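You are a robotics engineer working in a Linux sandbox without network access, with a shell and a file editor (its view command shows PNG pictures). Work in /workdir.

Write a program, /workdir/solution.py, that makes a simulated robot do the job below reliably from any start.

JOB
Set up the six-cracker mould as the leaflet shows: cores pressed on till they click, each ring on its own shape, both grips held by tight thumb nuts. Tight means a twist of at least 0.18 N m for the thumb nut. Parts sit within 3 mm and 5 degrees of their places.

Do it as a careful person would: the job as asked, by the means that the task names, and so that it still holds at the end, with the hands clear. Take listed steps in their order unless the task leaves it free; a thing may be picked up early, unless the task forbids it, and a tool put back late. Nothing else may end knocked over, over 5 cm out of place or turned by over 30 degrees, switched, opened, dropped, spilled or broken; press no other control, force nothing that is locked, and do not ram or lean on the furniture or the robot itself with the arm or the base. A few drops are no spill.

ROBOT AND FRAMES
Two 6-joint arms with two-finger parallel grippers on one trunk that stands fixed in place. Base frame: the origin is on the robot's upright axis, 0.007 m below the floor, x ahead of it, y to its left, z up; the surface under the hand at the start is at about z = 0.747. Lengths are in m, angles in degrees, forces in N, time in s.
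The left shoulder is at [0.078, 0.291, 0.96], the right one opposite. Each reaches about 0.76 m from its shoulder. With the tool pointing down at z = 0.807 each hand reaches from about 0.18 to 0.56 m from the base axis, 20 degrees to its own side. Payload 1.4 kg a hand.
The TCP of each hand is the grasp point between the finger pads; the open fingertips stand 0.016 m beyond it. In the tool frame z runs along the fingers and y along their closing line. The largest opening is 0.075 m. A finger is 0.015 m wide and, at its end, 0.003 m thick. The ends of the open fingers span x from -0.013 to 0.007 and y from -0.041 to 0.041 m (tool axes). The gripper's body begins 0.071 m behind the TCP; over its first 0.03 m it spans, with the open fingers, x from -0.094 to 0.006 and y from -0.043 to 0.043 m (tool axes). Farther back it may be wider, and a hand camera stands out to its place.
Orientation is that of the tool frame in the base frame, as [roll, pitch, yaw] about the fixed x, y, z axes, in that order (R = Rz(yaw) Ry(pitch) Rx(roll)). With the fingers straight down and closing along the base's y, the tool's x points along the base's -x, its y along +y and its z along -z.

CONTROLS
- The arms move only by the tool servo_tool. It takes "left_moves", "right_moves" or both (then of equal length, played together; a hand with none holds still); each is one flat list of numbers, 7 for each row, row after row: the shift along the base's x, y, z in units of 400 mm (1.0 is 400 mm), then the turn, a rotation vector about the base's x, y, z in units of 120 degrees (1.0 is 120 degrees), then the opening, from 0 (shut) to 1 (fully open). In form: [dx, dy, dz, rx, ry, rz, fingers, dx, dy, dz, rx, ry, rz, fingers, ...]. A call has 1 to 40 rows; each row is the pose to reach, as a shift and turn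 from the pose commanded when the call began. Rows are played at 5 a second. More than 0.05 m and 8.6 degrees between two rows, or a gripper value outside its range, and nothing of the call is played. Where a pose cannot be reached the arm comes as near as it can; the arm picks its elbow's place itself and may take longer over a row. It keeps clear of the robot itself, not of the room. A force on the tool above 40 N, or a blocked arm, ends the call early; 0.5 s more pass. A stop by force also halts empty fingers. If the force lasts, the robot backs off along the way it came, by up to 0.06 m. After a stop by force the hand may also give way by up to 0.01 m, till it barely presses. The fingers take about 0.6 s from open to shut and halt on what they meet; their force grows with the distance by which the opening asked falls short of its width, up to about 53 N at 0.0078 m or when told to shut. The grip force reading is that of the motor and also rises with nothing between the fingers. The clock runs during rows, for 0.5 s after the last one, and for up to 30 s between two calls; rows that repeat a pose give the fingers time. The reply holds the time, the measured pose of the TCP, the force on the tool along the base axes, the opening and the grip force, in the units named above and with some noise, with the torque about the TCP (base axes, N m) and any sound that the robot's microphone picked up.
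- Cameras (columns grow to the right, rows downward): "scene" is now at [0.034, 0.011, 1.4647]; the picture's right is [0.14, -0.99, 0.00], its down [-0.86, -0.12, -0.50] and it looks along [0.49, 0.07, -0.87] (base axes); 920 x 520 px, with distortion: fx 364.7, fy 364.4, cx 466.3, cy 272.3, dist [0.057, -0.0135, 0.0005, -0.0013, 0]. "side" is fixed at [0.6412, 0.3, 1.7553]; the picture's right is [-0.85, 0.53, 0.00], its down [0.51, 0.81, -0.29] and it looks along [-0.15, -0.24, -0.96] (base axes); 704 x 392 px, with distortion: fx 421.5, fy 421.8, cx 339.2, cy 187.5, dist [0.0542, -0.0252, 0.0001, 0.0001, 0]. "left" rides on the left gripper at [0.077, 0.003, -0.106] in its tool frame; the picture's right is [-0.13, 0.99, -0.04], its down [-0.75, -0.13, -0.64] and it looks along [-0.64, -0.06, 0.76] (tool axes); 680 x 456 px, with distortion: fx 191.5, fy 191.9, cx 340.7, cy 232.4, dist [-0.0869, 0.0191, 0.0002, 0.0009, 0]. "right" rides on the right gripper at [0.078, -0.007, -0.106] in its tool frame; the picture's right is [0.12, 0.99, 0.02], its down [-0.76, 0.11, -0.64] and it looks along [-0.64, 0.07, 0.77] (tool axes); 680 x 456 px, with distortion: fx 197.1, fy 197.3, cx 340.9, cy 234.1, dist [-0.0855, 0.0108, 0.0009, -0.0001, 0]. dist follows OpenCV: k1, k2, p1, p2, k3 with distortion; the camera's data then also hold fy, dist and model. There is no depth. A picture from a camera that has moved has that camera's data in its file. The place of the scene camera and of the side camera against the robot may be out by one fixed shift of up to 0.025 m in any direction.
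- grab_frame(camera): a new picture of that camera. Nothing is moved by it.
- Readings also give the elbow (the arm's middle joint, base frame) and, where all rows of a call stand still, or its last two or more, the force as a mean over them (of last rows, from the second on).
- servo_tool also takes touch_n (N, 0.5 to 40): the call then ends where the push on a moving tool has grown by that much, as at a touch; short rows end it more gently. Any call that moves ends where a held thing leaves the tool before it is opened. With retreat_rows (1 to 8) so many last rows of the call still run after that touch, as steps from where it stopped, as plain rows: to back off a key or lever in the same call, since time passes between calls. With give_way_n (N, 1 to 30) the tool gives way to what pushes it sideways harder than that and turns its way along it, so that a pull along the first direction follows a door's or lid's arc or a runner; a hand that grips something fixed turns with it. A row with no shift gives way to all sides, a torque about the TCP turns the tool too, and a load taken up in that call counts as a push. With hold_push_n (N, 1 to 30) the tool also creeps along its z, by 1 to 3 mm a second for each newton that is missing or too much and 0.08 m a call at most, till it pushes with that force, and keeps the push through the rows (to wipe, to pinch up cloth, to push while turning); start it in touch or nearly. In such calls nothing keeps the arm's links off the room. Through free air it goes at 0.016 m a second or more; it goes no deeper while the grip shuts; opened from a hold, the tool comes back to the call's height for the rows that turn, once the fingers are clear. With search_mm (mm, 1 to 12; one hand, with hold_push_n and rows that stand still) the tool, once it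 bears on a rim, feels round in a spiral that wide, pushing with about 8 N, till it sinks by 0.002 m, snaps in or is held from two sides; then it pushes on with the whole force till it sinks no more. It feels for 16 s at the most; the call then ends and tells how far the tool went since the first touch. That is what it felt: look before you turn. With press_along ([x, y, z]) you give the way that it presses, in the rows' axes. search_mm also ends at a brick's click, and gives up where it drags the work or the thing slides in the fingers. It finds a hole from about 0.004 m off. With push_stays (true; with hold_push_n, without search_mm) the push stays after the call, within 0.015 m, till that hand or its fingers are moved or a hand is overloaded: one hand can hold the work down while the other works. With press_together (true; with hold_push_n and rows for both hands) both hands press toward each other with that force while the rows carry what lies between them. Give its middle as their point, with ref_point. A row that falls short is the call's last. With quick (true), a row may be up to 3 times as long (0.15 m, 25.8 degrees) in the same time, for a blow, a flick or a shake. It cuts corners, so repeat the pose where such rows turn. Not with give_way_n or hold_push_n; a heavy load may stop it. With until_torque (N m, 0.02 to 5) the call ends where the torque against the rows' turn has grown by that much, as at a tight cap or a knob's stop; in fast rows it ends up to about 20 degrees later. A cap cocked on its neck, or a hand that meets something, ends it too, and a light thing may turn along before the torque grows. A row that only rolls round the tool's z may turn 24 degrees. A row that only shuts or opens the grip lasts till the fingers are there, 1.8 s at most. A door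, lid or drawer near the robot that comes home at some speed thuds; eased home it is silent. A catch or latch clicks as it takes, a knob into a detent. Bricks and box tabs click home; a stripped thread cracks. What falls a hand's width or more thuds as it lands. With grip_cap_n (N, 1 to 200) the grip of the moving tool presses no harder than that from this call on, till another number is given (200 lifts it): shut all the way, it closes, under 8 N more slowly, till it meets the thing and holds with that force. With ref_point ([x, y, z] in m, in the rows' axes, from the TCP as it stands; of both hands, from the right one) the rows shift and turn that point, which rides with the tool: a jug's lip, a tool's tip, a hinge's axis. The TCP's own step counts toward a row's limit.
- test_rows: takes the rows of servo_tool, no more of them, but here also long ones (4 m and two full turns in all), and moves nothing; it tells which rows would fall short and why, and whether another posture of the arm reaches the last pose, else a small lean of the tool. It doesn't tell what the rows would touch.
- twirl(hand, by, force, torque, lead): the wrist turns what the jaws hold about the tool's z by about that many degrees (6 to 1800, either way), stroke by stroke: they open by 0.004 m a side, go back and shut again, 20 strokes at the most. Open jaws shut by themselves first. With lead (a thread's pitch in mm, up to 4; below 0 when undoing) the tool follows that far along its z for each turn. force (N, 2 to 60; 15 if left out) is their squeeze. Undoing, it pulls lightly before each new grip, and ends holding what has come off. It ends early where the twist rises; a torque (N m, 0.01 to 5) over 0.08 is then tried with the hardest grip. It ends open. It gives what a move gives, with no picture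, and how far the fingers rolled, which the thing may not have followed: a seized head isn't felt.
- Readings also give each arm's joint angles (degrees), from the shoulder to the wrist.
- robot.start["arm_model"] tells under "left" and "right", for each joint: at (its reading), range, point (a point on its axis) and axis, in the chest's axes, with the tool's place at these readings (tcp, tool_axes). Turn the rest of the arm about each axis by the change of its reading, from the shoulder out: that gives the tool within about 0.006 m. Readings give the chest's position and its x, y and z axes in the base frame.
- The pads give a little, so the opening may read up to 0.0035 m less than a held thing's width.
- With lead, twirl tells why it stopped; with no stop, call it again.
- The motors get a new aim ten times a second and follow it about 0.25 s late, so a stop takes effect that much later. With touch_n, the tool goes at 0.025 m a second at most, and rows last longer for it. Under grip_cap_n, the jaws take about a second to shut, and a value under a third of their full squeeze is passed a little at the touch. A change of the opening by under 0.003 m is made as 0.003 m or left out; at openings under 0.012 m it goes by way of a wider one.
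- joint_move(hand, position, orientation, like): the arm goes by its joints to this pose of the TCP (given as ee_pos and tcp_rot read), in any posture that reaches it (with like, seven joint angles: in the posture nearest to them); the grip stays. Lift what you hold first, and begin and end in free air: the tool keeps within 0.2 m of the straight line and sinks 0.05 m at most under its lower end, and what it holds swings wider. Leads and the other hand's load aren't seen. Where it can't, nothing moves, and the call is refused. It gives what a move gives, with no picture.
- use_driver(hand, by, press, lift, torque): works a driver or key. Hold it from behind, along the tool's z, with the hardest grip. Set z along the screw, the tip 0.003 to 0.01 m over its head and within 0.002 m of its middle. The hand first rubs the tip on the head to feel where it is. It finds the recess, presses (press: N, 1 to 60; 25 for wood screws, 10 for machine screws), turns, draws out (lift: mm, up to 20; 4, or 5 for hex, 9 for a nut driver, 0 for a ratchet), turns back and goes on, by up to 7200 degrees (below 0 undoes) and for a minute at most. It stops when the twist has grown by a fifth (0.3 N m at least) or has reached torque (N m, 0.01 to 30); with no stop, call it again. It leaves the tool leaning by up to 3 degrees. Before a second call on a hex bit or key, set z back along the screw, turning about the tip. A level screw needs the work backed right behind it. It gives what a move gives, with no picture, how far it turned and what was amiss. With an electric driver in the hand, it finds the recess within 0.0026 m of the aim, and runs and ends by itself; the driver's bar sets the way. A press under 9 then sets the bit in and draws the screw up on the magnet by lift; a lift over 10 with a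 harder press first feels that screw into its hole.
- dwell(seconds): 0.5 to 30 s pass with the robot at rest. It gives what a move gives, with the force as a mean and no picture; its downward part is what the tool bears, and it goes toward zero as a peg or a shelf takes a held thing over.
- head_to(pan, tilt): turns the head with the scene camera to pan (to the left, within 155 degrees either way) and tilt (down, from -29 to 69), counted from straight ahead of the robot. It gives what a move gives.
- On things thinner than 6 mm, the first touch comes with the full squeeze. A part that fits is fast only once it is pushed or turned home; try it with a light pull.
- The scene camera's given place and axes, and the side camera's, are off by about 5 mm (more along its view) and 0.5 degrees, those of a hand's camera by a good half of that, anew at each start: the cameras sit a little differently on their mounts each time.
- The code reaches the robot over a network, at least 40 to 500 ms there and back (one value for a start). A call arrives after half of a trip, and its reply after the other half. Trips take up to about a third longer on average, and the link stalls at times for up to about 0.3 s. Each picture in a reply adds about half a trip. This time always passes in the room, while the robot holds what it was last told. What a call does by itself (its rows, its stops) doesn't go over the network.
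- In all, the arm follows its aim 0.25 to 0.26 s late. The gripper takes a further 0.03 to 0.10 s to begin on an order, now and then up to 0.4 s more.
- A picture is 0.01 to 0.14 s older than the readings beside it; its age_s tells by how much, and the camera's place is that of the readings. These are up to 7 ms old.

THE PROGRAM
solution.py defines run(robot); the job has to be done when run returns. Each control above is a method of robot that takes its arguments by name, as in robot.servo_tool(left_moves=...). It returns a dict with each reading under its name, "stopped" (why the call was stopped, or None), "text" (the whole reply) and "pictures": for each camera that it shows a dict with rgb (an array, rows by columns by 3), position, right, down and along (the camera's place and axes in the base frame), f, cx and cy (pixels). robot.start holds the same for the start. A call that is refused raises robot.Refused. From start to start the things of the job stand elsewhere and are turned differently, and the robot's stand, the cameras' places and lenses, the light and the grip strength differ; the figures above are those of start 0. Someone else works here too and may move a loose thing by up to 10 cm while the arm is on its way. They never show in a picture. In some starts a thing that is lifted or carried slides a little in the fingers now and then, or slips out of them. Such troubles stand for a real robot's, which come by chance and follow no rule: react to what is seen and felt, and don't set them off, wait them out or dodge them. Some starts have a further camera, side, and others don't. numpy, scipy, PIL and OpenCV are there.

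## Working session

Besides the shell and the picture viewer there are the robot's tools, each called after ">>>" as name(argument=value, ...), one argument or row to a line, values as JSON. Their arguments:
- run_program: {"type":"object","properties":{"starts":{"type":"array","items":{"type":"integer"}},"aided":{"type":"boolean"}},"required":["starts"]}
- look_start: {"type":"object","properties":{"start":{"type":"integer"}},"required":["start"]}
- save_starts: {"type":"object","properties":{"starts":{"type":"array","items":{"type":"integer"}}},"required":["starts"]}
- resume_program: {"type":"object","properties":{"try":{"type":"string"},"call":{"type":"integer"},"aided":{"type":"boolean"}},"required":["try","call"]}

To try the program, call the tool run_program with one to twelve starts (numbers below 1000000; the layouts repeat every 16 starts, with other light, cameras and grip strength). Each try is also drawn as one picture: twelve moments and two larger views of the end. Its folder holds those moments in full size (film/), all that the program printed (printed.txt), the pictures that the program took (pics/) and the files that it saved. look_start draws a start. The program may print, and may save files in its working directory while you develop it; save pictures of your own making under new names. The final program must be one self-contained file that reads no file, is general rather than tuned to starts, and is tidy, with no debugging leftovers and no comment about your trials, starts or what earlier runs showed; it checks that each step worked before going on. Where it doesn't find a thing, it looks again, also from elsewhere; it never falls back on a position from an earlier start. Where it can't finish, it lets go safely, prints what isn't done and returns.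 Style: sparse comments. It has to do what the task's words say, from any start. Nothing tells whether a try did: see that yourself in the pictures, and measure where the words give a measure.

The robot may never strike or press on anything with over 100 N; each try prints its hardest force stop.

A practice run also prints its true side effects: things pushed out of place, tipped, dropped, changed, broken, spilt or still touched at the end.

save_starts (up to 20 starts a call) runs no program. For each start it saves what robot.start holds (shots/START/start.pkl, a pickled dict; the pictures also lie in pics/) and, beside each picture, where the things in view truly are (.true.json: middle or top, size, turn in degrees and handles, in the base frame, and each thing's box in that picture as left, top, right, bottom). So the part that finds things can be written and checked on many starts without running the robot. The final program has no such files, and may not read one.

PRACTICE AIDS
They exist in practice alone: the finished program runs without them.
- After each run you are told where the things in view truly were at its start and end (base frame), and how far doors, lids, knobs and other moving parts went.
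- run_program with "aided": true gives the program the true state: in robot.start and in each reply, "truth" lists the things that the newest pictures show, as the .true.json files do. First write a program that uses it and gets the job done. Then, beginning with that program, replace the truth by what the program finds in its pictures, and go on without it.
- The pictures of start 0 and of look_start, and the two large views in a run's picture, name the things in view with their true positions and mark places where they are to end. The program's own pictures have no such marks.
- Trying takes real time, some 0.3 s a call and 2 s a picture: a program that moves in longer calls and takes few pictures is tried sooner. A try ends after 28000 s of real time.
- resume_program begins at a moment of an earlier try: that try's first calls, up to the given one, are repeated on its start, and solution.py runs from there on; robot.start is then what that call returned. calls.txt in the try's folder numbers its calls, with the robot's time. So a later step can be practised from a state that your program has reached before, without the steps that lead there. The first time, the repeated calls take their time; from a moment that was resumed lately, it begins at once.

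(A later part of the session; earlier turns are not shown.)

```bash
cd /workdir; cat dev/src/i_handling.py
```

```text
# ---------------------------------------------------------------- handling the parts

class Worker(Cell):
    """The single operations of the job. Each checks its result and raises Trouble if it failed."""

    def regrasp(self, move):
        """The planned grasp adapted to where the part is now seen, and the opening for it."""
        poses = grasps(move.part, move.part.T, move.lean, move.by_ends)[0]
        costs, openings = Room(self.bench, move.part).rate(move.arm, poses, move.part.width(move.by_ends))
        turns = abs(wrap(np.array([azimuth_of(T) for T in poses]) - azimuth_of(move.pick)))
        off = norm(apply(poses, [PINCH])[:, 0] - move.part.middle, axis=1)
        costs = np.where(turns < rad(50), costs + 3 * turns + 150 * off, np.inf)
        if costs.min() == np.inf:
            raise Trouble(f"there is no room to take a {move.part}")
        return poses[costs.argmin()], openings[costs.argmin()]

    def feel_level(self, arm, part, T):
        """Rests the finger tips on the board beside a low part, which tells how low it lies."""
        arm.bear(arm.solve(shifted(T, -0.004 * UP)), 2)
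        rise = apply(arm.tool, FINGER[:2])[:, 2].min() - (part.middle[2] - part.half_height)
        note('  felt', mm(rise), self.robot.last[arm.name + '_contact_force'])  # dev
        if abs(rise) < 0.007:
            part.T = shifted(part.T, rise * UP)

    def take(self, move):
        arm, part = move.arm, move.part
        arm.opening = FULL_GAP
        self.approach(arm, move.pick, 0.04, rad(3.5))
        first = arm.look()
        self.bench.align(first, part.middle)
        self.locate(part, [first], 0.007)
        T, opening = self.regrasp(move)
        arm.fingers(opening)
        drift = np.zeros(3)
        for tolerance in np.array([0.004, 0.005, 0.006]) + 0.002 * (self.bench.inset(part.middle) < 0):
            middle = part.middle
            arm.land(shifted(T, -drift), 0.04, free=True)
            drift += 0.4 * np.clip((arm.tool - T)[:3, 3], -0.004, 0.004)
            if part.kind == "nut" and not part.lying:
                self.feel_level(arm, part, T)
                self.sight(part, [arm.look()], 0.006)
            else:
                self.sight(part, [first, arm.look()], 0.003)
            T = shifted(T, part.middle - middle)
            miss = (apply(arm.tool, PINCH) - apply(T, PINCH)) @ rot_z(azimuth_of(T))
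            note('  landed', mm(miss), 'opening', mm(opening))  # dev
            if norm(miss * [1, 0.5, 1]) < tolerance:
                break
            arm.rise(0.03)
        else:
            raise Trouble(f"the hand does not get to a {part}")
        hold = pose((inv(arm.tool) @ part.T)[:3, 3] * [1, 0, 1], (inv(T) @ part.T)[:3, :3])
        if not arm.clasp(part.width(move.by_ends)):
            raise Trouble(f"the fingers did not close on a {part}")
        arm.held, arm.hold = part, hold
        arm.rise(0.04)
        self.check_hold(arm, arm.look(), 0.002, 0.0015)

    def check_hold(self, arm, view, level_sigma, height_sigma):
        """Fits the held part anew, for it may have slid in the fingers."""
        part = arm.held
        if not arm.gripping:
            raise Trouble(f"a {part} slipped out of the fingers")
        sigma = [level_sigma, 0.0003, height_sigma, 0.005, 0.04, 0.01]
        fit = Fit([view], part.shape, view.tool @ arm.hold, sigma, reaches=(8, 5, 3, 2), axes=rot_z(azimuth_of(view.tool)))
        snap(view, [(part.shape, fit.T)], f'held {fit.merit:.2f} {fit.count}')  # dev
        d = difference(fit.T, view.tool @ arm.hold).reshape(2, 3) @ rot_z(azimuth_of(view.tool)); note('  held', mm(d[0]), deg(d[1]).round(1), 'merit %.2f' % fit.merit, 'gap', mm(arm.gap - arm.width))  # dev
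        if part.kind == "nut" and part.upright:
            arm.hold = inv(view.tool) @ find_bore(view, part, view.tool @ arm.hold)[0]
        elif fit.merit > 0.3:
            arm.hold = inv(view.tool) @ fit.T

    def let_go(self, arm):
        """Takes the load off the arm, opens as far as there is room and lifts the hand away."""
        part, arm.held = arm.held, None
        arm.relax()
        arm.fingers(Room(self.bench, part).rate(arm, shifted(arm.tool, 0.004 * UP), arm.gap + 0.001)[1])
        arm.rise(0.035)

    def set_down(self, arm, place):
        part = arm.held
        self.approach(arm, place, 0.04)
        self.check_hold(arm, arm.look(), 0.001, 0.002)
        T = shifted(place, (self.bench.board[2, 3] - 0.003 - apply(place @ arm.hold, part.bulk)[:, 2].min()) * UP)
        arm.land(T, 0.04)
        arm.bear(arm.solve(T), 1.5)
        note('  set down', mm(difference(arm.tool, T)[:3]), 'tilt %.0f' % deg(tilt_of(part.T)))  # dev
        self.let_go(arm)
        part.settle(self.bench.board[2, 3])

    def rake(self, ring):
        """Draws a ring that is out of reach nearer with a grip, and lays that back; tells whether there was a way to."""
        grips = [part for part in self.bench.loose if part.kind == "grip"]
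        for grip in grips:
            grip.overhang = grip.body.offsets[0] - 0.01
        try:
            move = cheapest(move for grip in grips for move in Planner(self.bench, self.hands, ring).rakings(grip))
            note('RAKE', self.robot.n, ring, mm(ring.middle), 'cost %.1f' % move.cost, move.cost < np.inf and (move.arm.name, mm(move.place[[0, -1], :3, 3]).tolist(), int(deg(azimuth_of(move.place[0]))), deg(move.lean), 180 - deg(tilt_of(move.place[0]))))  # dev
            if move.cost == np.inf:
                return False
            self.take(move)
        finally:
            for grip in grips:
                grip.overhang = 0.0
        arm, ring.verified, ring.failures = move.arm, False, ring.failures + 1
        self.approach(arm, move.place[0], 0.045)
        arm.land(move.place[0], 0.045)
        servo({arm: arm.tracing(move.place)})
        arm.rise(0.05)
        self.set_down(arm, move.pick)
        return True

    def plate_seen(self, view):
        """The plate's pose as it appears to a hand, with that arm's errors in it."""
        fit = self.bench.fit_plate(view, [0.004, 0.004, 0.004, 0.008, 0.008, 0.015], (12, 8, 5, 3, 2))
        if fit.count < 25 or fit.found < 0.3:
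            raise Trouble("the hand does not find the plate")
        return fit.T

    def sight_seat(self, arm, seat):
        """The plate, the held part's offset from its seat, and the direction from that part to the camera."""
        view = arm.look()
        self.check_hold(arm, view, 0.0007, 0.002)
        plate, middle = self.plate_seen(view), (view.tool @ arm.hold)[:3, 3]
        return plate, middle - (plate @ seat.place)[:3, 3], (view.eye - middle) / norm(view.eye - middle)

    def insert(self, move):
        """Brings the held part onto its pin, pad or stud, and returns the joint angles at which it is home.

        One camera tells poorly how far off a small part is held. One that misses rests at a known height, which tells it.
        So a nut is first set down beside its stud's middle on purpose."""
        arm, part, seat = move.arm, move.part, move.seat
        self.approach(arm, move.place, seat.clear + 0.03)
        arm.land(shifted(move.place, (seat.clear + 0.01) * UP), 0.02, free=True)
        plate = self.sight_seat(arm, seat)[0]
        note('  plate seen', mm(difference(plate @ seat.place, self.bench.plate @ seat.place)))  # dev
        T, drift, doubt, sunk, arm.sounds = move.place, np.zeros(3), 12.0 * seat.small, seat.sunk, []
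        probing = part.kind == "nut"
        for step in seat.tries:
            T = seat.hand_for(plate, T, arm.hold)
            aside = rot_z(azimuth_of(T)) @ ((0, 0.004, 0) if probing else (step, 0, 0))
            home = shifted(T, aside - drift)
            arm.land(shifted(home, (seat.entry - 0.003) * UP), seat.clear - seat.entry + 0.022)
            arm.bear(arm.solve(home), 3, 0.04)
            seen, off, sight = self.sight_seat(arm, seat)
            moved = ((seen - plate) @ seat.place)[:3, 3] * [1, 1, 0]
            axes = rot_z(azimuth_of(T)); note('  peck', self.robot.n, part.kind, mm(off @ axes), 'aimed', mm(step), 'drift', mm(drift @ axes)[:2], 'moved', mm(moved @ axes)[:2], 'motor', mm(difference(arm.tool, home)[:3] @ axes))  # dev
            plate, drift = shifted(plate, moved), drift + 0.4 * np.clip(off + moved - aside, -0.003, 0.003) * [1, 1, 0]
            height = seat.clear - 0.006
            while not seat.small and seat.sunk < off[2] < height:
                arm.wiggle(shifted(home, off[2] * UP), 3)
                arm.bear(arm.solve(home), 3)
                height, off = off[2] - 0.001, self.sight_seat(arm, seat)[1]
                note('  wiggle', self.robot.n, part.kind, mm(off @ axes))  # dev
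            centred = norm(off[:2]) < 0.006 and (not seat.small or norm(np.cross(off - 0.001 * UP, sight)) < 0.003)
            if centred and off[2] < sunk and not probing:
                seat.part, part.seat, part.failures = part, seat, 0
                return arm.solve(home)
            beside = probing and abs(off @ T[:3, 1]) > 0.002
            if seat.small and beside == probing and -0.008 < seat.entry - off[2] < 0.0035 + 0.004 * beside:
                probing, doubt = False, max(doubt, 4 * (off[2] > seat.entry + 0.002))
                unexplained = (seat.entry - off[2]) / (doubt * sight[2] ** 2 + 1)
                arm.hold = shifted(arm.hold, doubt * sight[2] * unexplained * sight @ T[:3, :3])
                doubt, sunk = doubt / (doubt * sight[2] ** 2 + 1) / 2, seat.sunk - unexplained
            arm.rise(max(seat.entry - off[2], 0) + 0.008)
        raise Trouble(f"the {seat} does not go on")

    def press(self, arm, seat, home):
        for force in (13, 20, 26, 31, 35):
            if arm.sounds or arm.bear(home, force, may_stop=True)["stopped"]:
                break
            note('  press', force, arm.sounds, self.robot.last[arm.name + '_contact_force'], mm(difference(arm.tool, arm.true_pose(home))[:3]))  # dev
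        seat.done = any("snap" in sound or "click" in sound for sound in arm.sounds)
        arm.bear(home, 0)

    def press_again(self, seat):
        """Takes hold of a part that is not quite home and presses it once more."""
        part = seat.part
        move = Planner(self.bench, self.hands, part).to_seat([seat])
        if move.cost == np.inf:
            raise Trouble(f"the {seat} is out of reach")
        arm = move.arm
        arm.opening = self.regrasp(move)[1]
        self.approach(arm, move.place, 0.035)
        T = self.plate_seen(arm.look()) @ inv(self.bench.plate) @ move.place
        arm.land(T)
        home, arm.hold, arm.sounds = arm.solve(T), inv(T) @ part.T, []
        if arm.clasp(part.width()) and part.kind == "core":
            self.press(arm, seat, home)
            low = arm.tool[2, 3]
            arm.bear(home, -4)
            seat.done |= arm.tool[2, 3] < low + 0.004
            arm.bear(home, 3)
        elif arm.gripping:
            arm.wiggle(T, 3)
            arm.bear(home, 8)
        self.let_go(arm)
        self.confirm(arm, seat)

    def confirm(self, arm, seat):
        """Looks whether a part that the hand has left sits as it should."""
        part, view = seat.part, arm.look()
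        part.T, place = self.bench.plate @ seat.place, self.plate_seen(view) @ seat.place
        shape = [part.body.filled()] if part.body.wall else part.shape
        fit = Fit([view], shape, place, [0.0007, 0.0007, 0.003, 0.04, 0.04, 0.03], self.bench.solids(part), (6, 4, 2))
        off = inv(place) @ fit.T
        snap(view, [(shape, fit.T)], f'seated {fit.merit:.2f}')  # dev
        note('  confirm', self.robot.n, seat, mm(off[:3, 3]), 'tilt %.1f merit %.2f' % (deg(tilt_of(off)), fit.merit))  # dev
        if fit.merit < (0.2 if seat.small else 0.1) and not seat.done:
            seat.vacate()
            raise Trouble(f"the {seat} has left its place")
        if not seat.small:
            seat.done = off[2, 3] < seat.sunk and tilt_of(off) < rad(4.5)
        if not seat.done and part.kind != "nut":
            raise Trouble(f"the {seat} is not home")

    def put_in(self, move):
        arm, seat = move.arm, move.seat
        home = self.insert(move)
        if seat.kind == "core":
            self.press(arm, seat, home)
        self.let_go(arm)
        self.confirm(arm, seat)

    def circle_nut(self, arm, pinch, lean, azimuths):
        """The hand's pose at a nut as a function of its azimuth. The arm's errors change as it turns, so it looks thrice."""
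        points = {}
        for azimuth in np.linspace(azimuths[-1], azimuths[0], 3):
            self.approach(arm, round_nut(apply(self.bench.plate, pinch), azimuth, lean), 0.035)
            with contextlib.suppress(Trouble):
                points[azimuth] = apply(self.plate_seen(arm.look()), pinch)
        note('  circle', [mm(p - apply(self.bench.plate, pinch)).tolist() for p in points.values()])  # dev
        if not points:
            raise Trouble("the hand does not find the plate")
        marks, columns = list(points), np.transpose(list(points.values()))
        return lambda azimuth: round_nut(np.stack([np.interp(azimuth, marks, c) for c in columns], -1), azimuth, lean)

    def tighten(self, seat):
        """Runs a nut down its stud, stroke by stroke, and twists it tight."""
        nut = seat.part
        pinch = seat.place[:3, 3] + nut.pinch + (0.002 - self.bench.k * NUT_TRAVEL) * UP
        arm, lean, azimuths = Planner(self.bench, self.hands, nut).stroke(apply(self.bench.plate, pinch))
        note('tighten', seat, arm.name, deg(lean).round(), deg(azimuths[[0, -1]]).round())  # dev
        opening = arm.opening = nut.width() + 0.014
        hand_at = self.circle_nut(arm, pinch, lean, azimuths)
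        arm.land(hand_at(azimuths[0]))
        turned_by, idle_twists, limit = 0.0, [0.08], 0.21
        for _ in range(60):
            if not arm.clasp(nut.width(), 40):
                break
            note('  grip', self.robot.n, mm((arm.tool - hand_at(azimuths[0]))[:3, 3] @ rot_z(azimuths[0])), mm(arm.gap), 'twist', arm.twist)  # dev
            stopped = servo({arm: arm.tracing(hand_at(azimuths), 2)}, may_stop=True, until_torque=limit)["stopped"]
            turned_by += wrap(azimuths[0] - azimuth_of(arm.tool))
            now = azimuths[0] - wrap(azimuths[0] - azimuth_of(arm.tool)); note('  stroke', self.robot.n, deg(turned_by).round(), mm((arm.tool - hand_at(now))[:3, 3] @ rot_z(now)), 'twist', arm.twist, (stopped or '')[:18])  # dev
            if stopped or arm.twist > np.median(idle_twists) + 0.12:
                start, limit = min(azimuths.mean() + rad(25), azimuths[0]), min(limit + 0.03, 0.3)
                self.swing_back(arm, hand_at, start, opening)
                seat.done = self.twist_tight(arm, hand_at, start, max(start - rad(70), azimuths[-1]), np.median(idle_twists))
            else:
                idle_twists.append(arm.twist)
            if seat.done or turned_by > rad(9 * 360):
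                break
            self.swing_back(arm, hand_at, azimuths[0], opening)
        self.let_go(arm)
        self.confirm(arm, seat)
        if not seat.done:
            raise Trouble(f"the {seat} does not get tight")

    def swing_back(self, arm, hand_at, azimuth, opening):
        """Opens, and turns the hand about a nut to a new azimuth."""
        arm.relax(opening)
        turn = wrap(azimuth - azimuth_of(arm.tool))
        shares = np.linspace(0, 1, int(abs(turn) / rad(7)) + 3)
        heights = 0.005 * np.minimum(3 * np.sin(np.pi * shares), 1)
        servo({arm: arm.tracing([shifted(T, h * UP) for T, h in zip(hand_at(azimuth + (shares - 1) * turn), heights)])})
        for _ in range(3):
            short = hand_at(azimuth)[2, 3] - arm.tool[2, 3]
            if abs(short) > 0.0025:
                servo({arm: [arm.above(arm.aim, short)] * 2})

    def twist_tight(self, arm, hand_at, start, end, idle_twist):
        """Turns on in small steps until the twist is well over the one asked for; tells whether it got there."""
        arm.fingers(0)
        twists = [0.0]
        for azimuth in np.arange(start, end, -rad(3)):
            if servo({arm: arm.tracing(hand_at(azimuth - rad([0, 3])))}, may_stop=True)["stopped"]:
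                break
            twists.append(arm.twist - max(idle_twist, 0.08))
            if np.mean(twists[-2:]) > FIRM_TWIST or (len(twists) > 6 and max(twists[-3:]) < 0.06):
                break
        note('  twists', np.array(twists), round(idle_twist, 2), arm.sounds)  # dev
        return np.mean(twists[-2:]) > FIRM_TWIST

    def plate_holds(self, distance):
        """How each hand takes the plate to slide it: by a near dowel, or by the grip on that."""
        bench, room = self.bench, Room(self.bench)
        for arm, seat in zip(self.arms, bench.steps[2]):
            height, width = (0.008, 0.036) if seat.part else (0.005, 0.006)
            poses = bench.plate @ hand_pose(bench.k * np.array([-DOWEL_X, -arm.side * STUD_Y, height]), 0, LEANS)
            costs, openings = room.rate(arm, poses, bench.k * width)
            costs[arm.spare(shifted(poses, (distance + 0.015) * bench.plate[:3, 0])) < 0] += 10
            best = (costs + lean_cost(LEANS - rad(25))).argmin()
            if costs[best] == np.inf:
                raise Trouble("there is no room to take the plate")
            yield arm, poses[best], openings[best], bench.k * width

    def slide_board(self, distance):
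        """Both hands lead the plate away from the robot by a distance. They bear down on it so that the board goes along."""
        bench, way, holds = self.bench, self.bench.plate[:3, 0], {}
        for arm, T, opening, width in list(self.plate_holds(distance)):
            arm.opening = opening
            self.approach(arm, T, 0.035, alone=False)
            holds[arm] = self.plate_seen(arm.look()) @ inv(bench.plate) @ T
            arm.land(holds[arm])
            note('  at plate', mm(difference(arm.tool, holds[arm])[:3]))  # dev
            if not arm.clasp(width):
                raise Trouble("the fingers did not close on the plate")
            note('slide', mm(distance), arm.name, deg(np.pi - tilt_of(T)).round(), mm(arm.gap), 'board', mm(bench.board[:2, 3]))  # dev
        gone = np.zeros(3)
        for pull in np.sign(distance) * np.array([7, 10, 13]):
            steps = np.linspace(gone @ way, distance, int(abs(distance - gone @ way) / 0.004) + 2)
            paths = {arm: [arm.pushing(arm.solve(shifted(T, s * way)), pull * way - 7 * UP) for s in steps] for arm, T in holds.items()}
            servo({arm: [*np.linspace(arm.aim, path[0], 6), *path[1:]] for arm, path in paths.items()})
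            gone = np.mean([(arm.tool - T)[:3, 3] for arm, T in holds.items()], 0)
            note('  gone', mm(gone), [self.robot.last[a.name + '_contact_force'] for a in holds])  # dev
            if (distance - gone @ way) * np.sign(distance) < 0.01:
                break
        servo({arm: np.linspace(arm.aim, arm.q, 7) for arm in holds})
        bench.move_plate(shifted(bench.plate, 0.95 * gone))
        for arm in holds:
            self.let_go(arm)

    def recover(self):
        """Puts down what a hand still holds and lifts the hands off the work."""
        for arm in self.arms:
            arm.read(self.robot.dwell(seconds=0.5))
            part = arm.held
            if part and not part.seat and arm.gripping:
                arm.relax()
                arm.rise(0.03)
                place = Planner(self.bench, self.hands, part).put_aside(arm)
                if place is not None:
                    self.set_down(arm, place)
            if self.bench and arm.tool[2, 3] < self.bench.plate[2, 3] + 0.05:
                self.let_go(arm)
            arm.held = None
```

```bash
cd /workdir; cat dev/nt.sh; bash dev/nt.sh 41_112 'MOVE|TROUBLE|audit|weed|drawn|draw' | cut -c1-200 | head -60
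```

```text
#!/bin/bash
# nt.sh RUN_START pattern : compact notes
d=$(printf "/workdir/runs/%03d_start%s" ${1%_*} ${1#*_}); echo "== $1"
grep -E "$2" $d/notes.txt | sed -E "s/ aimed.*drift/ dr/; s/ motor.*//; s/\[ +/[/g; s/  +/ /g; s/'//g; s/([0-9]{3})\.[0-9]?/\1/g" | cut -c1-${3:-150}
== 41_112
k 0.963 draw 0.010 board [164 287] strip 39.0
TROUBLE 63 a core is not where it was seen [advance, <genexpr>, deliver, inspect, locate]
MOVE 75 core [316 -39.4 769] tilt 90 cost 2.1 (right, -40, -236, None, [430, -158, 781], -255, 45)
TROUBLE 95 a core is not where it was seen [advance, <genexpr>, deliver, inspect, locate]
audit 99 MISSED core [0.432, -0.15, 0.768] t0; EXTRA core [0.313 0.279 0.759]
TROUBLE 104 a core is not where it was seen [advance, <genexpr>, deliver, inspect, locate]
audit 111 MISSED core [0.432, -0.15, 0.768] t0; EXTRA core [0.24 -0.053 0.759]
TROUBLE 116 a core is not where it was seen [advance, <genexpr>, deliver, inspect, locate]
audit 123 MISSED core [0.432, -0.15, 0.768] t0
MOVE 128 core [320 65.7 768] tilt 90 cost 2.7 (right, -35, -218, None, [498, -188, 780], 15, 50)
TROUBLE 147 a core is not where it was seen [advance, <genexpr>, deliver, inspect, locate]
audit 154 MISSED core [0.432, -0.15, 0.768] t0
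MOVE 159 core [292 141 761] tilt 90 cost 2.7 (left, -35, -128, None, [606, 232, 780], 0, 50)
MOVE 179 core [616 230 771] tilt 0 cost 0.2 (left, 25, -13, far left core, [586, 93.0, 803], -27, 25)
audit 205 MISSED core [0.432, -0.15, 0.768] t0; EXTRA core [0.312 0.261 0.759]
TROUBLE 210 a core is not where it was seen [advance, <genexpr>, deliver, inspect, locate]
audit 217 MISSED core [0.432, -0.15, 0.768] t0; EXTRA core [0.255 0.013 0.759]
TROUBLE 222 a core is not where it was seen [advance, <genexpr>, deliver, inspect, locate]
audit 229 MISSED core [0.432, -0.15, 0.768] t0
MOVE 234 core [330 107 771] tilt 0 cost 0.2 (left, 20, -37, near middle core, [495, 35.9, 803], -27, 20)
audit 261 MISSED core [0.432, -0.15, 0.768] t0
MOVE 268 core [392 214 767] tilt 90 cost 5.1 (left, 15, -37, None, [401, 244, 776], 90, 15)
MOVE 287 core [402 244 766] tilt 90 cost 1.9 (left, 45, -89, None, [397, 241, 780], -135, 40)
MOVE 306 core [404 249 772 ] tilt 0 cost 0.2 (left, 20, -15, near left core, [511, 109, 803], -27, 20)
audit 333 MISSED core [0.432, -0.15, 0.768] t0
MOVE 340 core [316 -85.5 770 ] tilt 90 cost 3.8 (left, -30, -173, None, [424, -151, 780], -30, 50)
TROUBLE 363 a core is not where it was seen [advance, <genexpr>, deliver, inspect, locate]
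audit 367 MISSED core [0.442, -0.161, 0.768] t0; MISSED core [0.443, -0.164, 0.793] t0; EXTRA core [0.453 -0.17 0.768]
MOVE 372 core [504 -185 771] tilt 0 cost 0.3 (right, 15, 28, near right core, [479, -38.3, 803], 2, 15)
audit 396 MISSED core [0.443, -0.164, 0.793] t0
TROUBLE 401 a core is not where it was seen [advance, <genexpr>, deliver, inspect, locate]
audit 405 MISSED core [0.442, -0.161, 0.768] t0; MISSED core [0.443, -0.164, 0.793] t0; EXTRA core [0.454 -0.17 0.768]
TROUBLE 410 a core is not where it was seen [advance, <genexpr>, deliver, inspect, locate]
audit 414 MISSED core [0.442, -0.161, 0.768] t0; MISSED core [0.443, -0.164, 0.793] t0; EXTRA core [0.453 -0.17 0.768]
TROUBLE 419 a core is not where it was seen [advance, <genexpr>, deliver, inspect, locate]
audit 423 MISSED core [0.442, -0.161, 0.768] t0; MISSED core [0.443, -0.164, 0.793] t0; EXTRA core [0.454 -0.17 0.768]
TROUBLE 428 a core is not where it was seen [advance, <genexpr>, deliver, inspect, locate]
audit 432 MISSED core [0.442, -0.161, 0.768] t0; MISSED core [0.443, -0.164, 0.793] t0; EXTRA core [0.453 -0.17 0.768]
TROUBLE 437 a core is not where it was seen [advance, <genexpr>, deliver, inspect, locate]
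audit 444 MISSED core [0.442, -0.161, 0.768] t0; MISSED core [0.443, -0.164, 0.793] t0; EXTRA core [0.454 -0.17 0.768]
TROUBLE 449 a core is not where it was seen [advance, <genexpr>, deliver, inspect, locate]
audit 453 MISSED core [0.442, -0.161, 0.768] t0; MISSED core [0.443, -0.164, 0.793] t0; EXTRA core [0.453 -0.17 0.768]
TROUBLE 458 a core is not where it was seen [advance, <genexpr>, deliver, inspect, locate]
audit 465 MISSED core [0.442, -0.161, 0.768] t0; MISSED core [0.443, -0.164, 0.793] t0; EXTRA core [0.454 -0.17 0.768]
TROUBLE 470 a core is not where it was seen [advance, <genexpr>, deliver, inspect, locate]
audit 474 MISSED core [0.443, -0.164, 0.793] t0
TROUBLE 479 a core is not where it was seen [advance, <genexpr>, deliver, inspect, locate]
```

```bash
cd /workdir; sed -n 1,60p runs/041_start112/notes.txt | cut -c1-160; cat dev/ms.py; python3 dev/ms.py 6 41_112:55-150
```

```text
calibration left 12 12 True
calibration right 12 12 True
k 0.963 draw 0.010 board [164.8 287.2] strip 39.0
plate [-0.  -0.  -0.   0.   0.  -0.1] 0.99
STATE 59 0 0 0 0
  align 4 [-1.5  0.   0. ]
TROUBLE 63 a core is not where it was seen ['advance', '<genexpr>', 'deliver', 'inspect', 'locate']
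plate [-0.  -0.  -0.   0.   0.  -0.1] 0.99
STATE 71 0 0 0 0
  align 3 [-3.  0.  0.]
  locate core [1.1 0.7 1.9] tilt 90 merit 0.53
  hole core tilt 90 cos 0.68 measure -0.45
MOVE 75 core [316.9 -39.4 769.7] tilt 90 cost 2.1 ('right', -40, -236, 'None', [430.0, -158.5, 781.0], -255, 45)
  align 3 [-1.5  1.5  0. ]
  locate core [-0. -0. -0.] tilt 90 merit 0.85
  locate core [ 0.1  0.  -2.4] tilt 90 merit 0.77
  landed [0.4 1.3 1.4] opening 37.3
  held [ 0.1  0.1 -0.2] [ 0.  -0.2 -0. ] merit 0.78 gap -1.3
  held [-0.   0.   0.2] [-0.  -0.1 -0. ] merit 0.35 gap -1.3
  set down [ 0.3 -0.6  2.3] tilt 4
  align 4 [0. 0. 0.]
  locate core [-0.4  0.  -0.8] tilt 0 merit 0.25
TROUBLE 95 a core is not where it was seen ['advance', '<genexpr>', 'deliver', 'inspect', 'locate']
plate [ 0.   0.  -0.   0.   0.   0.2] 0.99
audit 99 MISSED core [0.432, -0.15, 0.768] t0; EXTRA core [0.313 0.279 0.759]
STATE 100 0 0 0 0
  align 2 [3. 0. 0.]
TROUBLE 104 a core is not where it was seen ['advance', '<genexpr>', 'deliver', 'inspect', 'locate']
plate [-0. -0. -0.  0.  0.  0.] 0.99
audit 111 MISSED core [0.432, -0.15, 0.768] t0; EXTRA core [ 0.24  -0.053  0.759]
STATE 112 0 0 0 0
  align 4 [ 1.5 -1.5  0. ]
TROUBLE 116 a core is not where it was seen ['advance', '<genexpr>', 'deliver', 'inspect', 'locate']
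plate [ 0.  -0.  -0.   0.   0.  -0.1] 0.99
audit 123 MISSED core [0.432, -0.15, 0.768] t0
STATE 124 0 0 0 0
  align 5 [-1.5  1.5  0. ]
  locate core [-0.4 -0.7  0.8] tilt 90 merit 0.64
  hole core tilt 90 cos 0.75 measure 3.08
MOVE 128 core [320.8  65.7 768.5] tilt 90 cost 2.7 ('right', -35, -218, 'None', [498.1, -188.0, 780.5], 15, 50)
  align 5 [-3.  0.  0.]
  locate core [ 0. -0. -0.] tilt 90 merit 0.86
  locate core [-0.3  0.3 -2.6] tilt 90 merit 0.76
  landed [-0.3  1.4  2.2] opening 25.3
  held [ 0.1  0.1 -0.1] [ 0.  -0.2 -0. ] merit 0.67 gap -1.5
  held [0. 0. 0.] [-0. -0.  0.] merit -0.09 gap -1.5
  set down [0.  1.6 0.9] tilt 4
  align 3 [-1.5 -1.5  0. ]
  locate core [-0.4  0.1 -0.5] tilt 0 merit 0.24
TROUBLE 147 a core is not where it was seen ['advance', '<genexpr>', 'deliver', 'inspect', 'locate']
plate [-0.   0.  -0.   0.   0.  -0.1] 0.99
audit 154 MISSED core [0.432, -0.15, 0.768] t0
STATE 155 0 0 0 0
  align 3 [-3.   1.5  0. ]
  locate core [ 1.7 -1.2  2.8] tilt 90 merit 0.70
  hole core tilt 90 cos 0.68 measure -0.77
MOVE 159 core [292.1 141.6 761.8] tilt 90 cost 2.7 ('left', -35, -128, 'None', [606.2, 232.0, 780.5], 0, 50)
  align 3 [-1.5 -3.   0. ]
  locate core [-0. -0. -0.] tilt 90 merit 0.55
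  locate core [-0.5 -0.6  0.2] tilt 90 merit 0.53
# ms.py cols RUN:n[:label] ... -> dev/t.png   (n may be lo-hi)
from common import *
import sys
cols=int(sys.argv[1]);ims=[]
for a in sys.argv[2:]:
    r,n,*l=a.split(':');lo,hi=(n.split('-')*2)[:2] if '-' not in n else n.split('-')
    for f in sorted(glob.glob(rundir(r)+'/snaps/*.jpg')):
        _,m,lab=os.path.basename(f)[:-4].split('_')
        if int(lo)<=int(m)<=int(hi) and (lab in l[0].split(',') if l else lab not in('plate','survey')):
            im=cv2.imread(f);cv2.putText(im,r,(3,im.shape[0]-5),0,.45,(0,255,255));ims.append(im)
ims=ims[:42];S=min(max(i.shape[0] for i in ims),1500//min(cols,len(ims)));ims=[cv2.resize(i,(S,S),interpolation=cv2.INTER_AREA) for i in ims];cols=min(cols,len(ims))
while len(ims)%cols: ims.append(np.zeros((S,S,3),np.uint8))
cv2.imwrite('/workdir/dev/t.png',np.vstack([np.hstack(ims[j:j+cols]) for j in range(0,len(ims),cols)]))
```

View /workdir/dev/t.png

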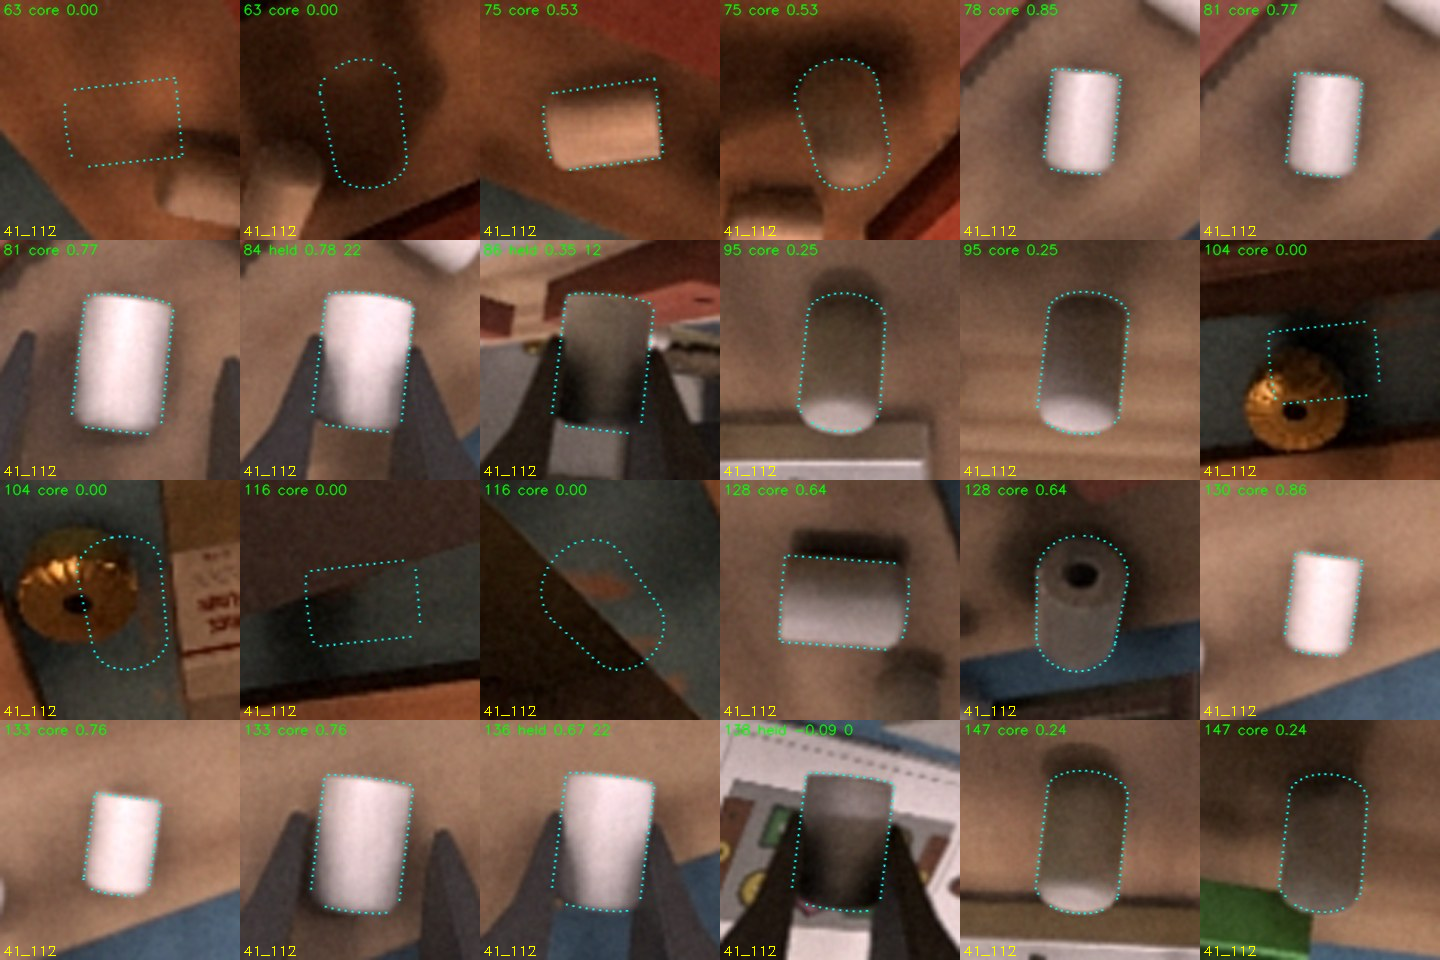

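```bash
cd /workdir; cat dev/src/b_vision.py
```

```text
# ---------------------------------------------------------------- shapes

class Prism:
    """Upright prism over a convex outline. It is hollow if it has a wall, and its top edge may be bevelled."""

    def __init__(self, colour, sides, width, low, high, wall=0.0, length=None, centre=(0, 0), turn=0.0, bevel=0.0):
        self.colour, self.low, self.high, self.wall = colour, low, high, wall
        angles = turn + 2 * np.pi * np.arange(sides) / sides
        self.normals = n = np.c_[np.cos(angles), np.sin(angles), np.zeros(sides)]
        half = np.full(sides, width / 2)
        half[1::2] = (length or width) / 2
        self.offsets = half + n[:, :2] @ centre
        self.centre = np.array([*centre, (low + high) / 2])
        profile = [(0, low), (0, high - bevel)] + [(bevel, high)] * bool(bevel) + [(wall, high), (wall, low)] * bool(wall)
        self.rims = [self.corners(self.offsets - inset) + z * UP for inset, z in profile]
        self.faces = [-UP, n] + [n + UP] * bool(bevel) + [UP] + [-n, -UP] * bool(wall)
        self.points = np.vstack([self.rims[0], self.rims[0] + (high - low) * UP])
        self.radius = norm(self.points - self.centre, axis=1).max()

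    def filled(self, d=(0, 0, 0)):
        return Prism(self.colour, len(self.normals), 2 * self.offsets[0], self.low + d[2], self.high + d[2], 0.0,
                     2 * self.offsets[1], d[:2], angle_of(self.normals[0]))

    def corners(self, offsets):
        a, b = np.roll(self.normals, 1, 0), self.normals
        da, db = np.roll(offsets, 1), offsets
        det = a[:, 0] * b[:, 1] - a[:, 1] * b[:, 0]
        return np.c_[(da * b[:, 1] - db * a[:, 1]) / det, (db * a[:, 0] - da * b[:, 0]) / det, 0 * det]

    def silhouette(self, eye, step):
        """Points along the outline seen from eye, and the outward direction across the line of sight."""
        foot, n = self.rims[0], self.normals
        facing = n @ eye > self.offsets
        edge = (facing != np.roll(facing, 1)) & (self.high > self.low)
        starts, ends, outs = [foot[edge]], [self.rims[1][edge]], [(n + np.roll(n, 1, 0))[edge]]
        for rim, face, next_face in zip(self.rims, self.faces, self.faces[1:]):
            edge = ((eye - rim) * face).sum(1) * ((eye - rim) * next_face).sum(1) < 0
            starts.append(rim[edge])
            ends.append(np.roll(rim, -1, 0)[edge])
            outs.append((face + next_face)[edge])
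        starts, runs, outs = np.vstack(starts), np.vstack(ends) - np.vstack(starts), np.vstack(outs)
        lengths = norm(np.cross(runs, starts - eye), axis=1) / norm(starts - eye, axis=1) + 1e-9
        total = np.cumsum(lengths)
        s = np.arange(step / 2, total[-1], step)
        i = np.searchsorted(total, s)
        X = starts[i] + runs[i] * (1 - (total[i] - s) / lengths[i])[:, None]
        out = np.cross(runs[i], X - eye)
        return X, out * (np.sign((out * outs[i]).sum(1)) / norm(out, axis=1))[:, None]

    def hit(self, eye, X):
        """Where the rays from eye through X first meet the prism: 1 at X, infinite for a miss."""
        def span(normals, offsets):
            rate = (X - eye) @ normals.T + 1e-15
            t = (offsets - normals @ eye) / rate
            return np.where(rate < 0, t, -np.inf).max(1), np.where(rate > 0, t, np.inf).min(1)

        first, last = span(np.vstack([self.normals, UP, -UP]), np.r_[self.offsets, self.high, -self.low])
        if self.wall:
            enter, leave = span(self.normals, self.offsets - self.wall)
            first = np.where((enter < first) & (first < leave), leave, first)
        return np.where((first <= last) & (first > 0), first, np.inf)


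# ---------------------------------------------------------------- pictures

# Each colour is a stretch in (red against green, yellow against blue), as logarithms.
COLOURS = {
    "white": [(0.0, 0.0), (0.02, 0.06)],
    "board": [(0.22, 0.45), (0.28, 0.62)],
    "table": [(-0.30, -0.25), (-0.35, -0.60)],
    "green": [(-0.35, 0.25), (-0.55, 0.65)],
    "pink": [(0.45, -0.05), (1.00, -0.10)],
    "yellow": [(0.12, 1.00), (0.30, 1.50)],
    "brown": [(0.62, 0.45), (0.85, 0.75)],
}
GROUNDS = ("white", "board", "table")
CHROMA_STEP, CHROMA_BINS = 0.025, 160
GAMMA = 1.3
SWELL = 4.0


def chroma(rgb, white):
    L = np.log(rgb / white + 8)
    return np.stack([L[..., 0] - L[..., 1], (L[..., 0] + L[..., 1]) / 2 - L[..., 2]], -1)


class Palette:
    """What the colours of the job look like to one camera."""

    def __init__(self):
        self.white = np.ones(3, np.float32)
        self.colours = {name: np.array(ends) for name, ends in COLOURS.items()}
        self.update()

    def update(self):
        axis = (np.arange(CHROMA_BINS) - CHROMA_BINS / 2 + 0.5) * CHROMA_STEP
        grid = np.stack(np.meshgrid(axis, axis, indexing="ij"), -1)
        far = {}
        for name, shades in self.colours.items():
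            for a, b in zip(shades, shades[1:]):
                t = np.clip((grid - a) @ (b - a) / ((b - a) @ (b - a) + 1e-9), 0, 1)
                far[name] = np.minimum(far.get(name, np.inf), norm((grid - a - t[..., None] * (b - a)) * [1.4, 1], axis=-1))
        self.tables = {}
        for name, own in far.items():
            other = np.min([d * (1 if n in GROUNDS else 2) for n, d in far.items() if n != name], 0)
            self.tables[name] = np.clip(0.5 + 1.2 * (other - own) / (other + own + 1e-6), 0, 1).astype(np.float32).ravel()
        # White in the shade takes on much of the colour round it.
        tinge = np.max([grid @ c.mean(0) / norm(c.mean(0)) ** 2 for name, c in self.colours.items() if name != "white"], 0)
        self.tables["white"] = np.clip(1.3 - 1.2 * tinge, 0, 1).astype(np.float32).ravel()


class View:
    """A picture and the pose of its camera. Pixels that the robot itself hides are blind."""

    def __init__(self, picture, T, palette):
        self.rgb = np.asarray(picture["rgb"], np.float32)
        self.T, self.palette = T, palette
        self.focal = np.array([picture["f"], picture.get("fy", picture["f"])])
        self.middle = np.array([picture["cx"], picture["cy"]])
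        self.dist = np.array(picture.get("dist", np.zeros(5)), float)
        self.blind = np.zeros(self.rgb.shape[:2], np.float32)
        self.maps, self.bins = {}, None

    @property
    def eye(self):
        return self.T[:3, 3]

    def project(self, X):
        c = (X - self.eye) @ self.T[:3, :3]
        depth = np.maximum(c[..., 2], 1e-4)
        x, y = c[..., 0] / depth, c[..., 1] / depth
        k1, k2, p1, p2, k3 = self.dist
        r = np.minimum(x * x + y * y, 6.0)
        g = 1 + r * (k1 + r * (k2 + r * k3))
        u = np.stack([x * g + 2 * p1 * x * y + p2 * (r + 2 * x * x), y * g + 2 * p2 * x * y + p1 * (r + 2 * y * y)], -1)
        return np.where((r < 6)[..., None], u, 9 * u / norm(u + 1e-9, axis=-1, keepdims=True)) * self.focal + self.middle

    def on_level(self, pixels, z):
        """The points at height z that these pixels show."""
        u = (np.array(pixels, float).reshape(-1, 1, 2) - self.middle) / self.focal
        rays = np.c_[cv2.undistortPoints(u, np.eye(3), self.dist)[:, 0], np.ones(len(u))] @ self.T[:3, :3].T
        return self.eye + rays * ((z - self.eye[2]) / np.minimum(rays[:, 2], -0.02))[:, None]

    def pixel_size(self, point):
        return norm(point - self.eye) / self.focal[0]

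    def sample(self, image, pixels, outside=0.0):
        grid = pixels.astype(np.float32).reshape(-1, pixels.shape[-2], 2)
        if not grid.size:
            return np.zeros(pixels.shape[:-1] + image.shape[2:], np.float32)
        values = cv2.remap(image, grid, None, cv2.INTER_LINEAR, borderValue=outside)
        return values.reshape(pixels.shape[:-1] + image.shape[2:])

    def sees(self, pixels):
        return self.sample(self.blind, pixels, 1.0) < 0.01

    def likeness(self, colour):
        """For each pixel, from 0 to 1, how much it has that colour."""
        if self.bins is None:
            cell = np.clip(chroma(self.rgb, self.palette.white) / CHROMA_STEP + CHROMA_BINS / 2, 0, CHROMA_BINS - 1)
            self.bins = cell[..., 0].astype(int) * CHROMA_BINS + cell[..., 1].astype(int)
        if colour not in self.maps:
            self.maps[colour] = self.palette.tables[colour][self.bins]
            if colour == "white":
                self.maps[colour] *= np.clip(self.rgb[..., 1] / 20 - 1, 0, 1)
        return self.maps[colour]

    def repaint(self):
        self.maps, self.bins = {}, None

    def mask(self, X, margin):
        """The pixels that a convex body ahead of the camera covers."""
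        hull = cv2.convexHull(self.project(X).round().astype(np.int32))
        image = cv2.fillConvexPoly(np.zeros(self.blind.shape, np.uint8), hull, 1)
        return cv2.polylines(image, [hull], True, 1, 2 * margin) > 0

    def cover(self, X, margin):
        """The same for a body that may reach behind the camera."""
        def ahead(points):
            local = (points - self.eye) @ self.T[:3, :3]
            return points[2.3 * local[:, 2] > norm(local[:, :2], axis=1)]

        if len(ahead(X)) < len(X):
            X = ahead(np.linspace(X[:, None], X[None], 9).reshape(-1, 3))
        return self.mask(X, margin) if len(X) >= 3 else np.zeros(self.blind.shape, bool)

    def hide(self, X, margin):
        self.blind[self.cover(X, margin)] = 1

    def blobs(self, colour, least):
        count, _, stats, centres = cv2.connectedComponentsWithStats(
            ((self.likeness(colour) > 0.5) & (self.blind == 0)).astype(np.uint8))
        keep = [i for i in range(1, count) if stats[i, cv2.CC_STAT_AREA] >= least]
        return centres[keep], stats[keep, cv2.CC_STAT_AREA]


# ---------------------------------------------------------------- fitting shapes to pictures

def outline(view, shape, T, others=(), gap=2.5):
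    """The visible outline of a shape at pose T: points and directions in its own frame, and colours."""
    eye = apply(inv(T), view.eye)
    parts = []
    for prism in shape:
        size = view.pixel_size(apply(T, prism.centre))
        X, out = prism.silhouette(eye, max(gap * size, min(prism.radius / 12, 0.006)))
        if prism.wall:
            keep = np.isinf(prism.hit(eye, X + 1.5 * size * out))
            X, out = X[keep], out[keep]
        parts.append((X, out * size, np.full(len(X), prism.colour, object), np.full(len(X), id(prism))))
    X, out, colours, owners = (np.concatenate(p) for p in zip(*parts))
    world = apply(T, X - out)
    sight = world - view.eye
    keep = np.ones(len(X), bool)
    for other, place in [(shape, T), *others]:
        local, local_eye = apply(inv(place), world), apply(inv(place), view.eye)
        for prism in other:
            near = norm(np.cross(apply(place, prism.centre) - view.eye, sight), axis=1) < prism.radius * norm(sight, axis=1)
            near &= owners != id(prism)
            if near.any():
                keep[near] &= prism.hit(local_eye, local[near]) > 1
    return X[keep], out[keep], colours[keep]


def contrast(view, edge, T, shifts=np.zeros((1, 3)), depth=1.5):
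    """How well an outline parts its colour from the rest, for each shift; and the share that is in view."""
    X, out, colours = edge
    total, seen = np.zeros(len(shifts)), np.zeros(len(shifts))
    for colour in set(colours):
        own = colours == colour
        inner, outer = (view.project(apply(T, X[own] + s * depth * out[own]) + shifts[:, None]) for s in (-1, 1))
        visible = view.sees(inner) & view.sees(outer)
        like = view.likeness(colour)
        total += ((view.sample(like, inner) - view.sample(like, outer)) * visible).sum(1)
        seen += visible.sum(1)
    return total / np.maximum(seen, 0.5 * len(X) + 1), seen / (len(X) + 1e-9)


def disc(radius, step, heights=(0,)):
    axis = np.arange(-np.ceil(radius / step), np.ceil(radius / step) + 1) * step
    return np.array([(x, y, z) for x in axis for y in axis for z in heights if np.hypot(x, y) <= radius + step / 2])


def search(views, shape, poses, radius, others=()):
    """These poses, each at its best shift of up to radius, the best first."""
    size = views[0].pixel_size(poses[0][:3, 3])
    step = max(1.5 * size, radius / 10)
    shifts = disc(radius, step, (0, -0.002, 0.002, -0.004, 0.004) if len(views) > 1 else (0,))
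    found = []
    for T in poses:
        scores = np.mean([contrast(v, outline(v, shape, T, others, 4), T, shifts, max(1.5, 0.8 * step / size))[0] for v in views], 0)
        found.append((scores.max(), shifted(T, shifts[scores.argmax()])))
    return sorted(found, key=lambda f: -f[0])


def find_edges(view, edge, T, reach):
    """Looks for the true edge across each point of an outline, up to reach pixels away."""
    X, out, colours = edge
    at = view.project(apply(T, X))
    along = view.project(apply(T, X + 0.1 * np.cross(out, (X - apply(inv(T), view.eye))) / norm(T[:3, 3] - view.eye))) - at
    across = np.c_[along[:, 1], -along[:, 0]] / (norm(along, axis=1, keepdims=True) + 1e-12)
    across *= np.sign(((view.project(apply(T, X + out)) - at) * across).sum(1))[:, None]
    steps = np.arange(-reach - 5, reach + 5.1, 0.5)
    lines = at[:, None] + steps[:, None] * across[:, None]
    like = np.zeros(lines.shape[:2])
    for colour in set(colours):
        like[colours == colour] = view.sample(view.likeness(colour), lines[colours == colour])
    sums = np.cumsum(like, 1)
    middle = np.arange(10, len(steps) - 10)
    drop = (sums[:, middle - 1] - sums[:, middle - 6] - sums[:, middle + 5] + sums[:, middle]) / 5
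    best = (drop * (1 - 0.3 * (steps[middle] / reach) ** 2)).argmax(1)
    rows = np.arange(len(X))
    near = middle[best][:, None] + np.arange(-10, 11)
    window = lines[rows[:, None], near]
    rgb = view.sample(view.rgb, window) ** GAMMA * 255 ** (1 - GAMMA)

    # The edge is placed by the part of the inner colour that shading of the outer one cannot produce.
    inner, outer = rgb[:, 4:7].mean(1), rgb[:, -6:-2].mean(1) + 1
    shade = outer / norm(outer, axis=1, keepdims=True)
    brighter = ((inner - outer) * shade).sum(1, keepdims=True) * shade
    hue = inner - outer - brighter
    signal = hue + brighter / (1 + (norm(hue, axis=1, keepdims=True) / 6) ** 4)
    slope = -gaussian_filter1d(np.einsum("nsc,nc->ns", rgb, signal), 1.6, order=1, mode="nearest")
    peak = slope[:, 6:-6].argmax(1) + 6
    before, top, after = (slope[rows, peak + i] for i in (-1, 0, 1))
    where = steps[near[rows, peak]] + 0.25 * (after - before) / np.maximum(2 * top - before - after, 1e-6)
    good = (drop[rows, best] > 0.35) & view.sees(window[:, 6:-6]).all(1) & (top >= np.maximum(before, after))
    return X[good], (at + where[:, None] * across)[good], across[good]


def twisted(T, d):
    return pose(T[:3, 3] + d[:3], rot(d[3:]) @ T[:3, :3])


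def difference(A, B):
    return np.r_[A[:3, 3] - B[:3, 3], rotvec(A[:3, :3] @ B[:3, :3].T)]


class Fit:
    """Pose of a shape fitted to the edges in some views, held near T by sigma (shifts, then turns, in these axes).

    Blur and shade move all edges in or out alike; that swell is fitted too, so that it does not pass for distance."""

    def __init__(self, views, shape, T, sigma, others=(), reaches=(5, 3, 2), axes=np.eye(3)):
        scaled = np.kron(np.eye(2), axes) / sigma
        prior, stiffness, swell = T, block_diag(scaled @ scaled.T, SWELL), 0.0
        for reach in reaches:
            edges = [outline(view, shape, T, others) for view in views]
            marks = [find_edges(view, edge, T, reach) for view, edge in zip(views, edges)]

            def misses(P):
                return swell + np.concatenate([((v.project(apply(P, X)) - at) * n).sum(1) for v, (X, at, n) in zip(views, marks)])

            for _ in range(3):
                miss = misses(T)
                J = np.stack([(misses(twisted(T, 1e-5 * d)) - miss) / 1e-5 for d in np.eye(6)] + [np.ones(len(miss))], 1)
                weight = 1 / (1 + (miss / (0.25 * reach)) ** 2) / (0.5 * reach) ** 2
                normal = J.T @ (J * weight[:, None])
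                step = -np.linalg.solve(normal + stiffness, J.T @ (weight * miss) + stiffness @ np.r_[difference(T, prior), swell])
                T, swell = twisted(T, step[:6]), swell + step[6]
        self.T, self.information = T, normal[:6, :6]
        self.swell = swell  # dev
        self.count = int((abs(miss) < 0.8).sum())
        self.share = self.count / (sum(len(edge[0]) for edge in edges) + 1e-9)
        scores, seen = np.array([contrast(v, edge, T) for v, edge in zip(views, edges)])[..., 0].T
        self.found = self.share / (seen.mean() + 1e-9)
        self.merit = min((scores.mean() + self.share / max(seen.mean(), 0.5)) / 2, 0.15 + scores[seen > 0.4].min(initial=1))
```

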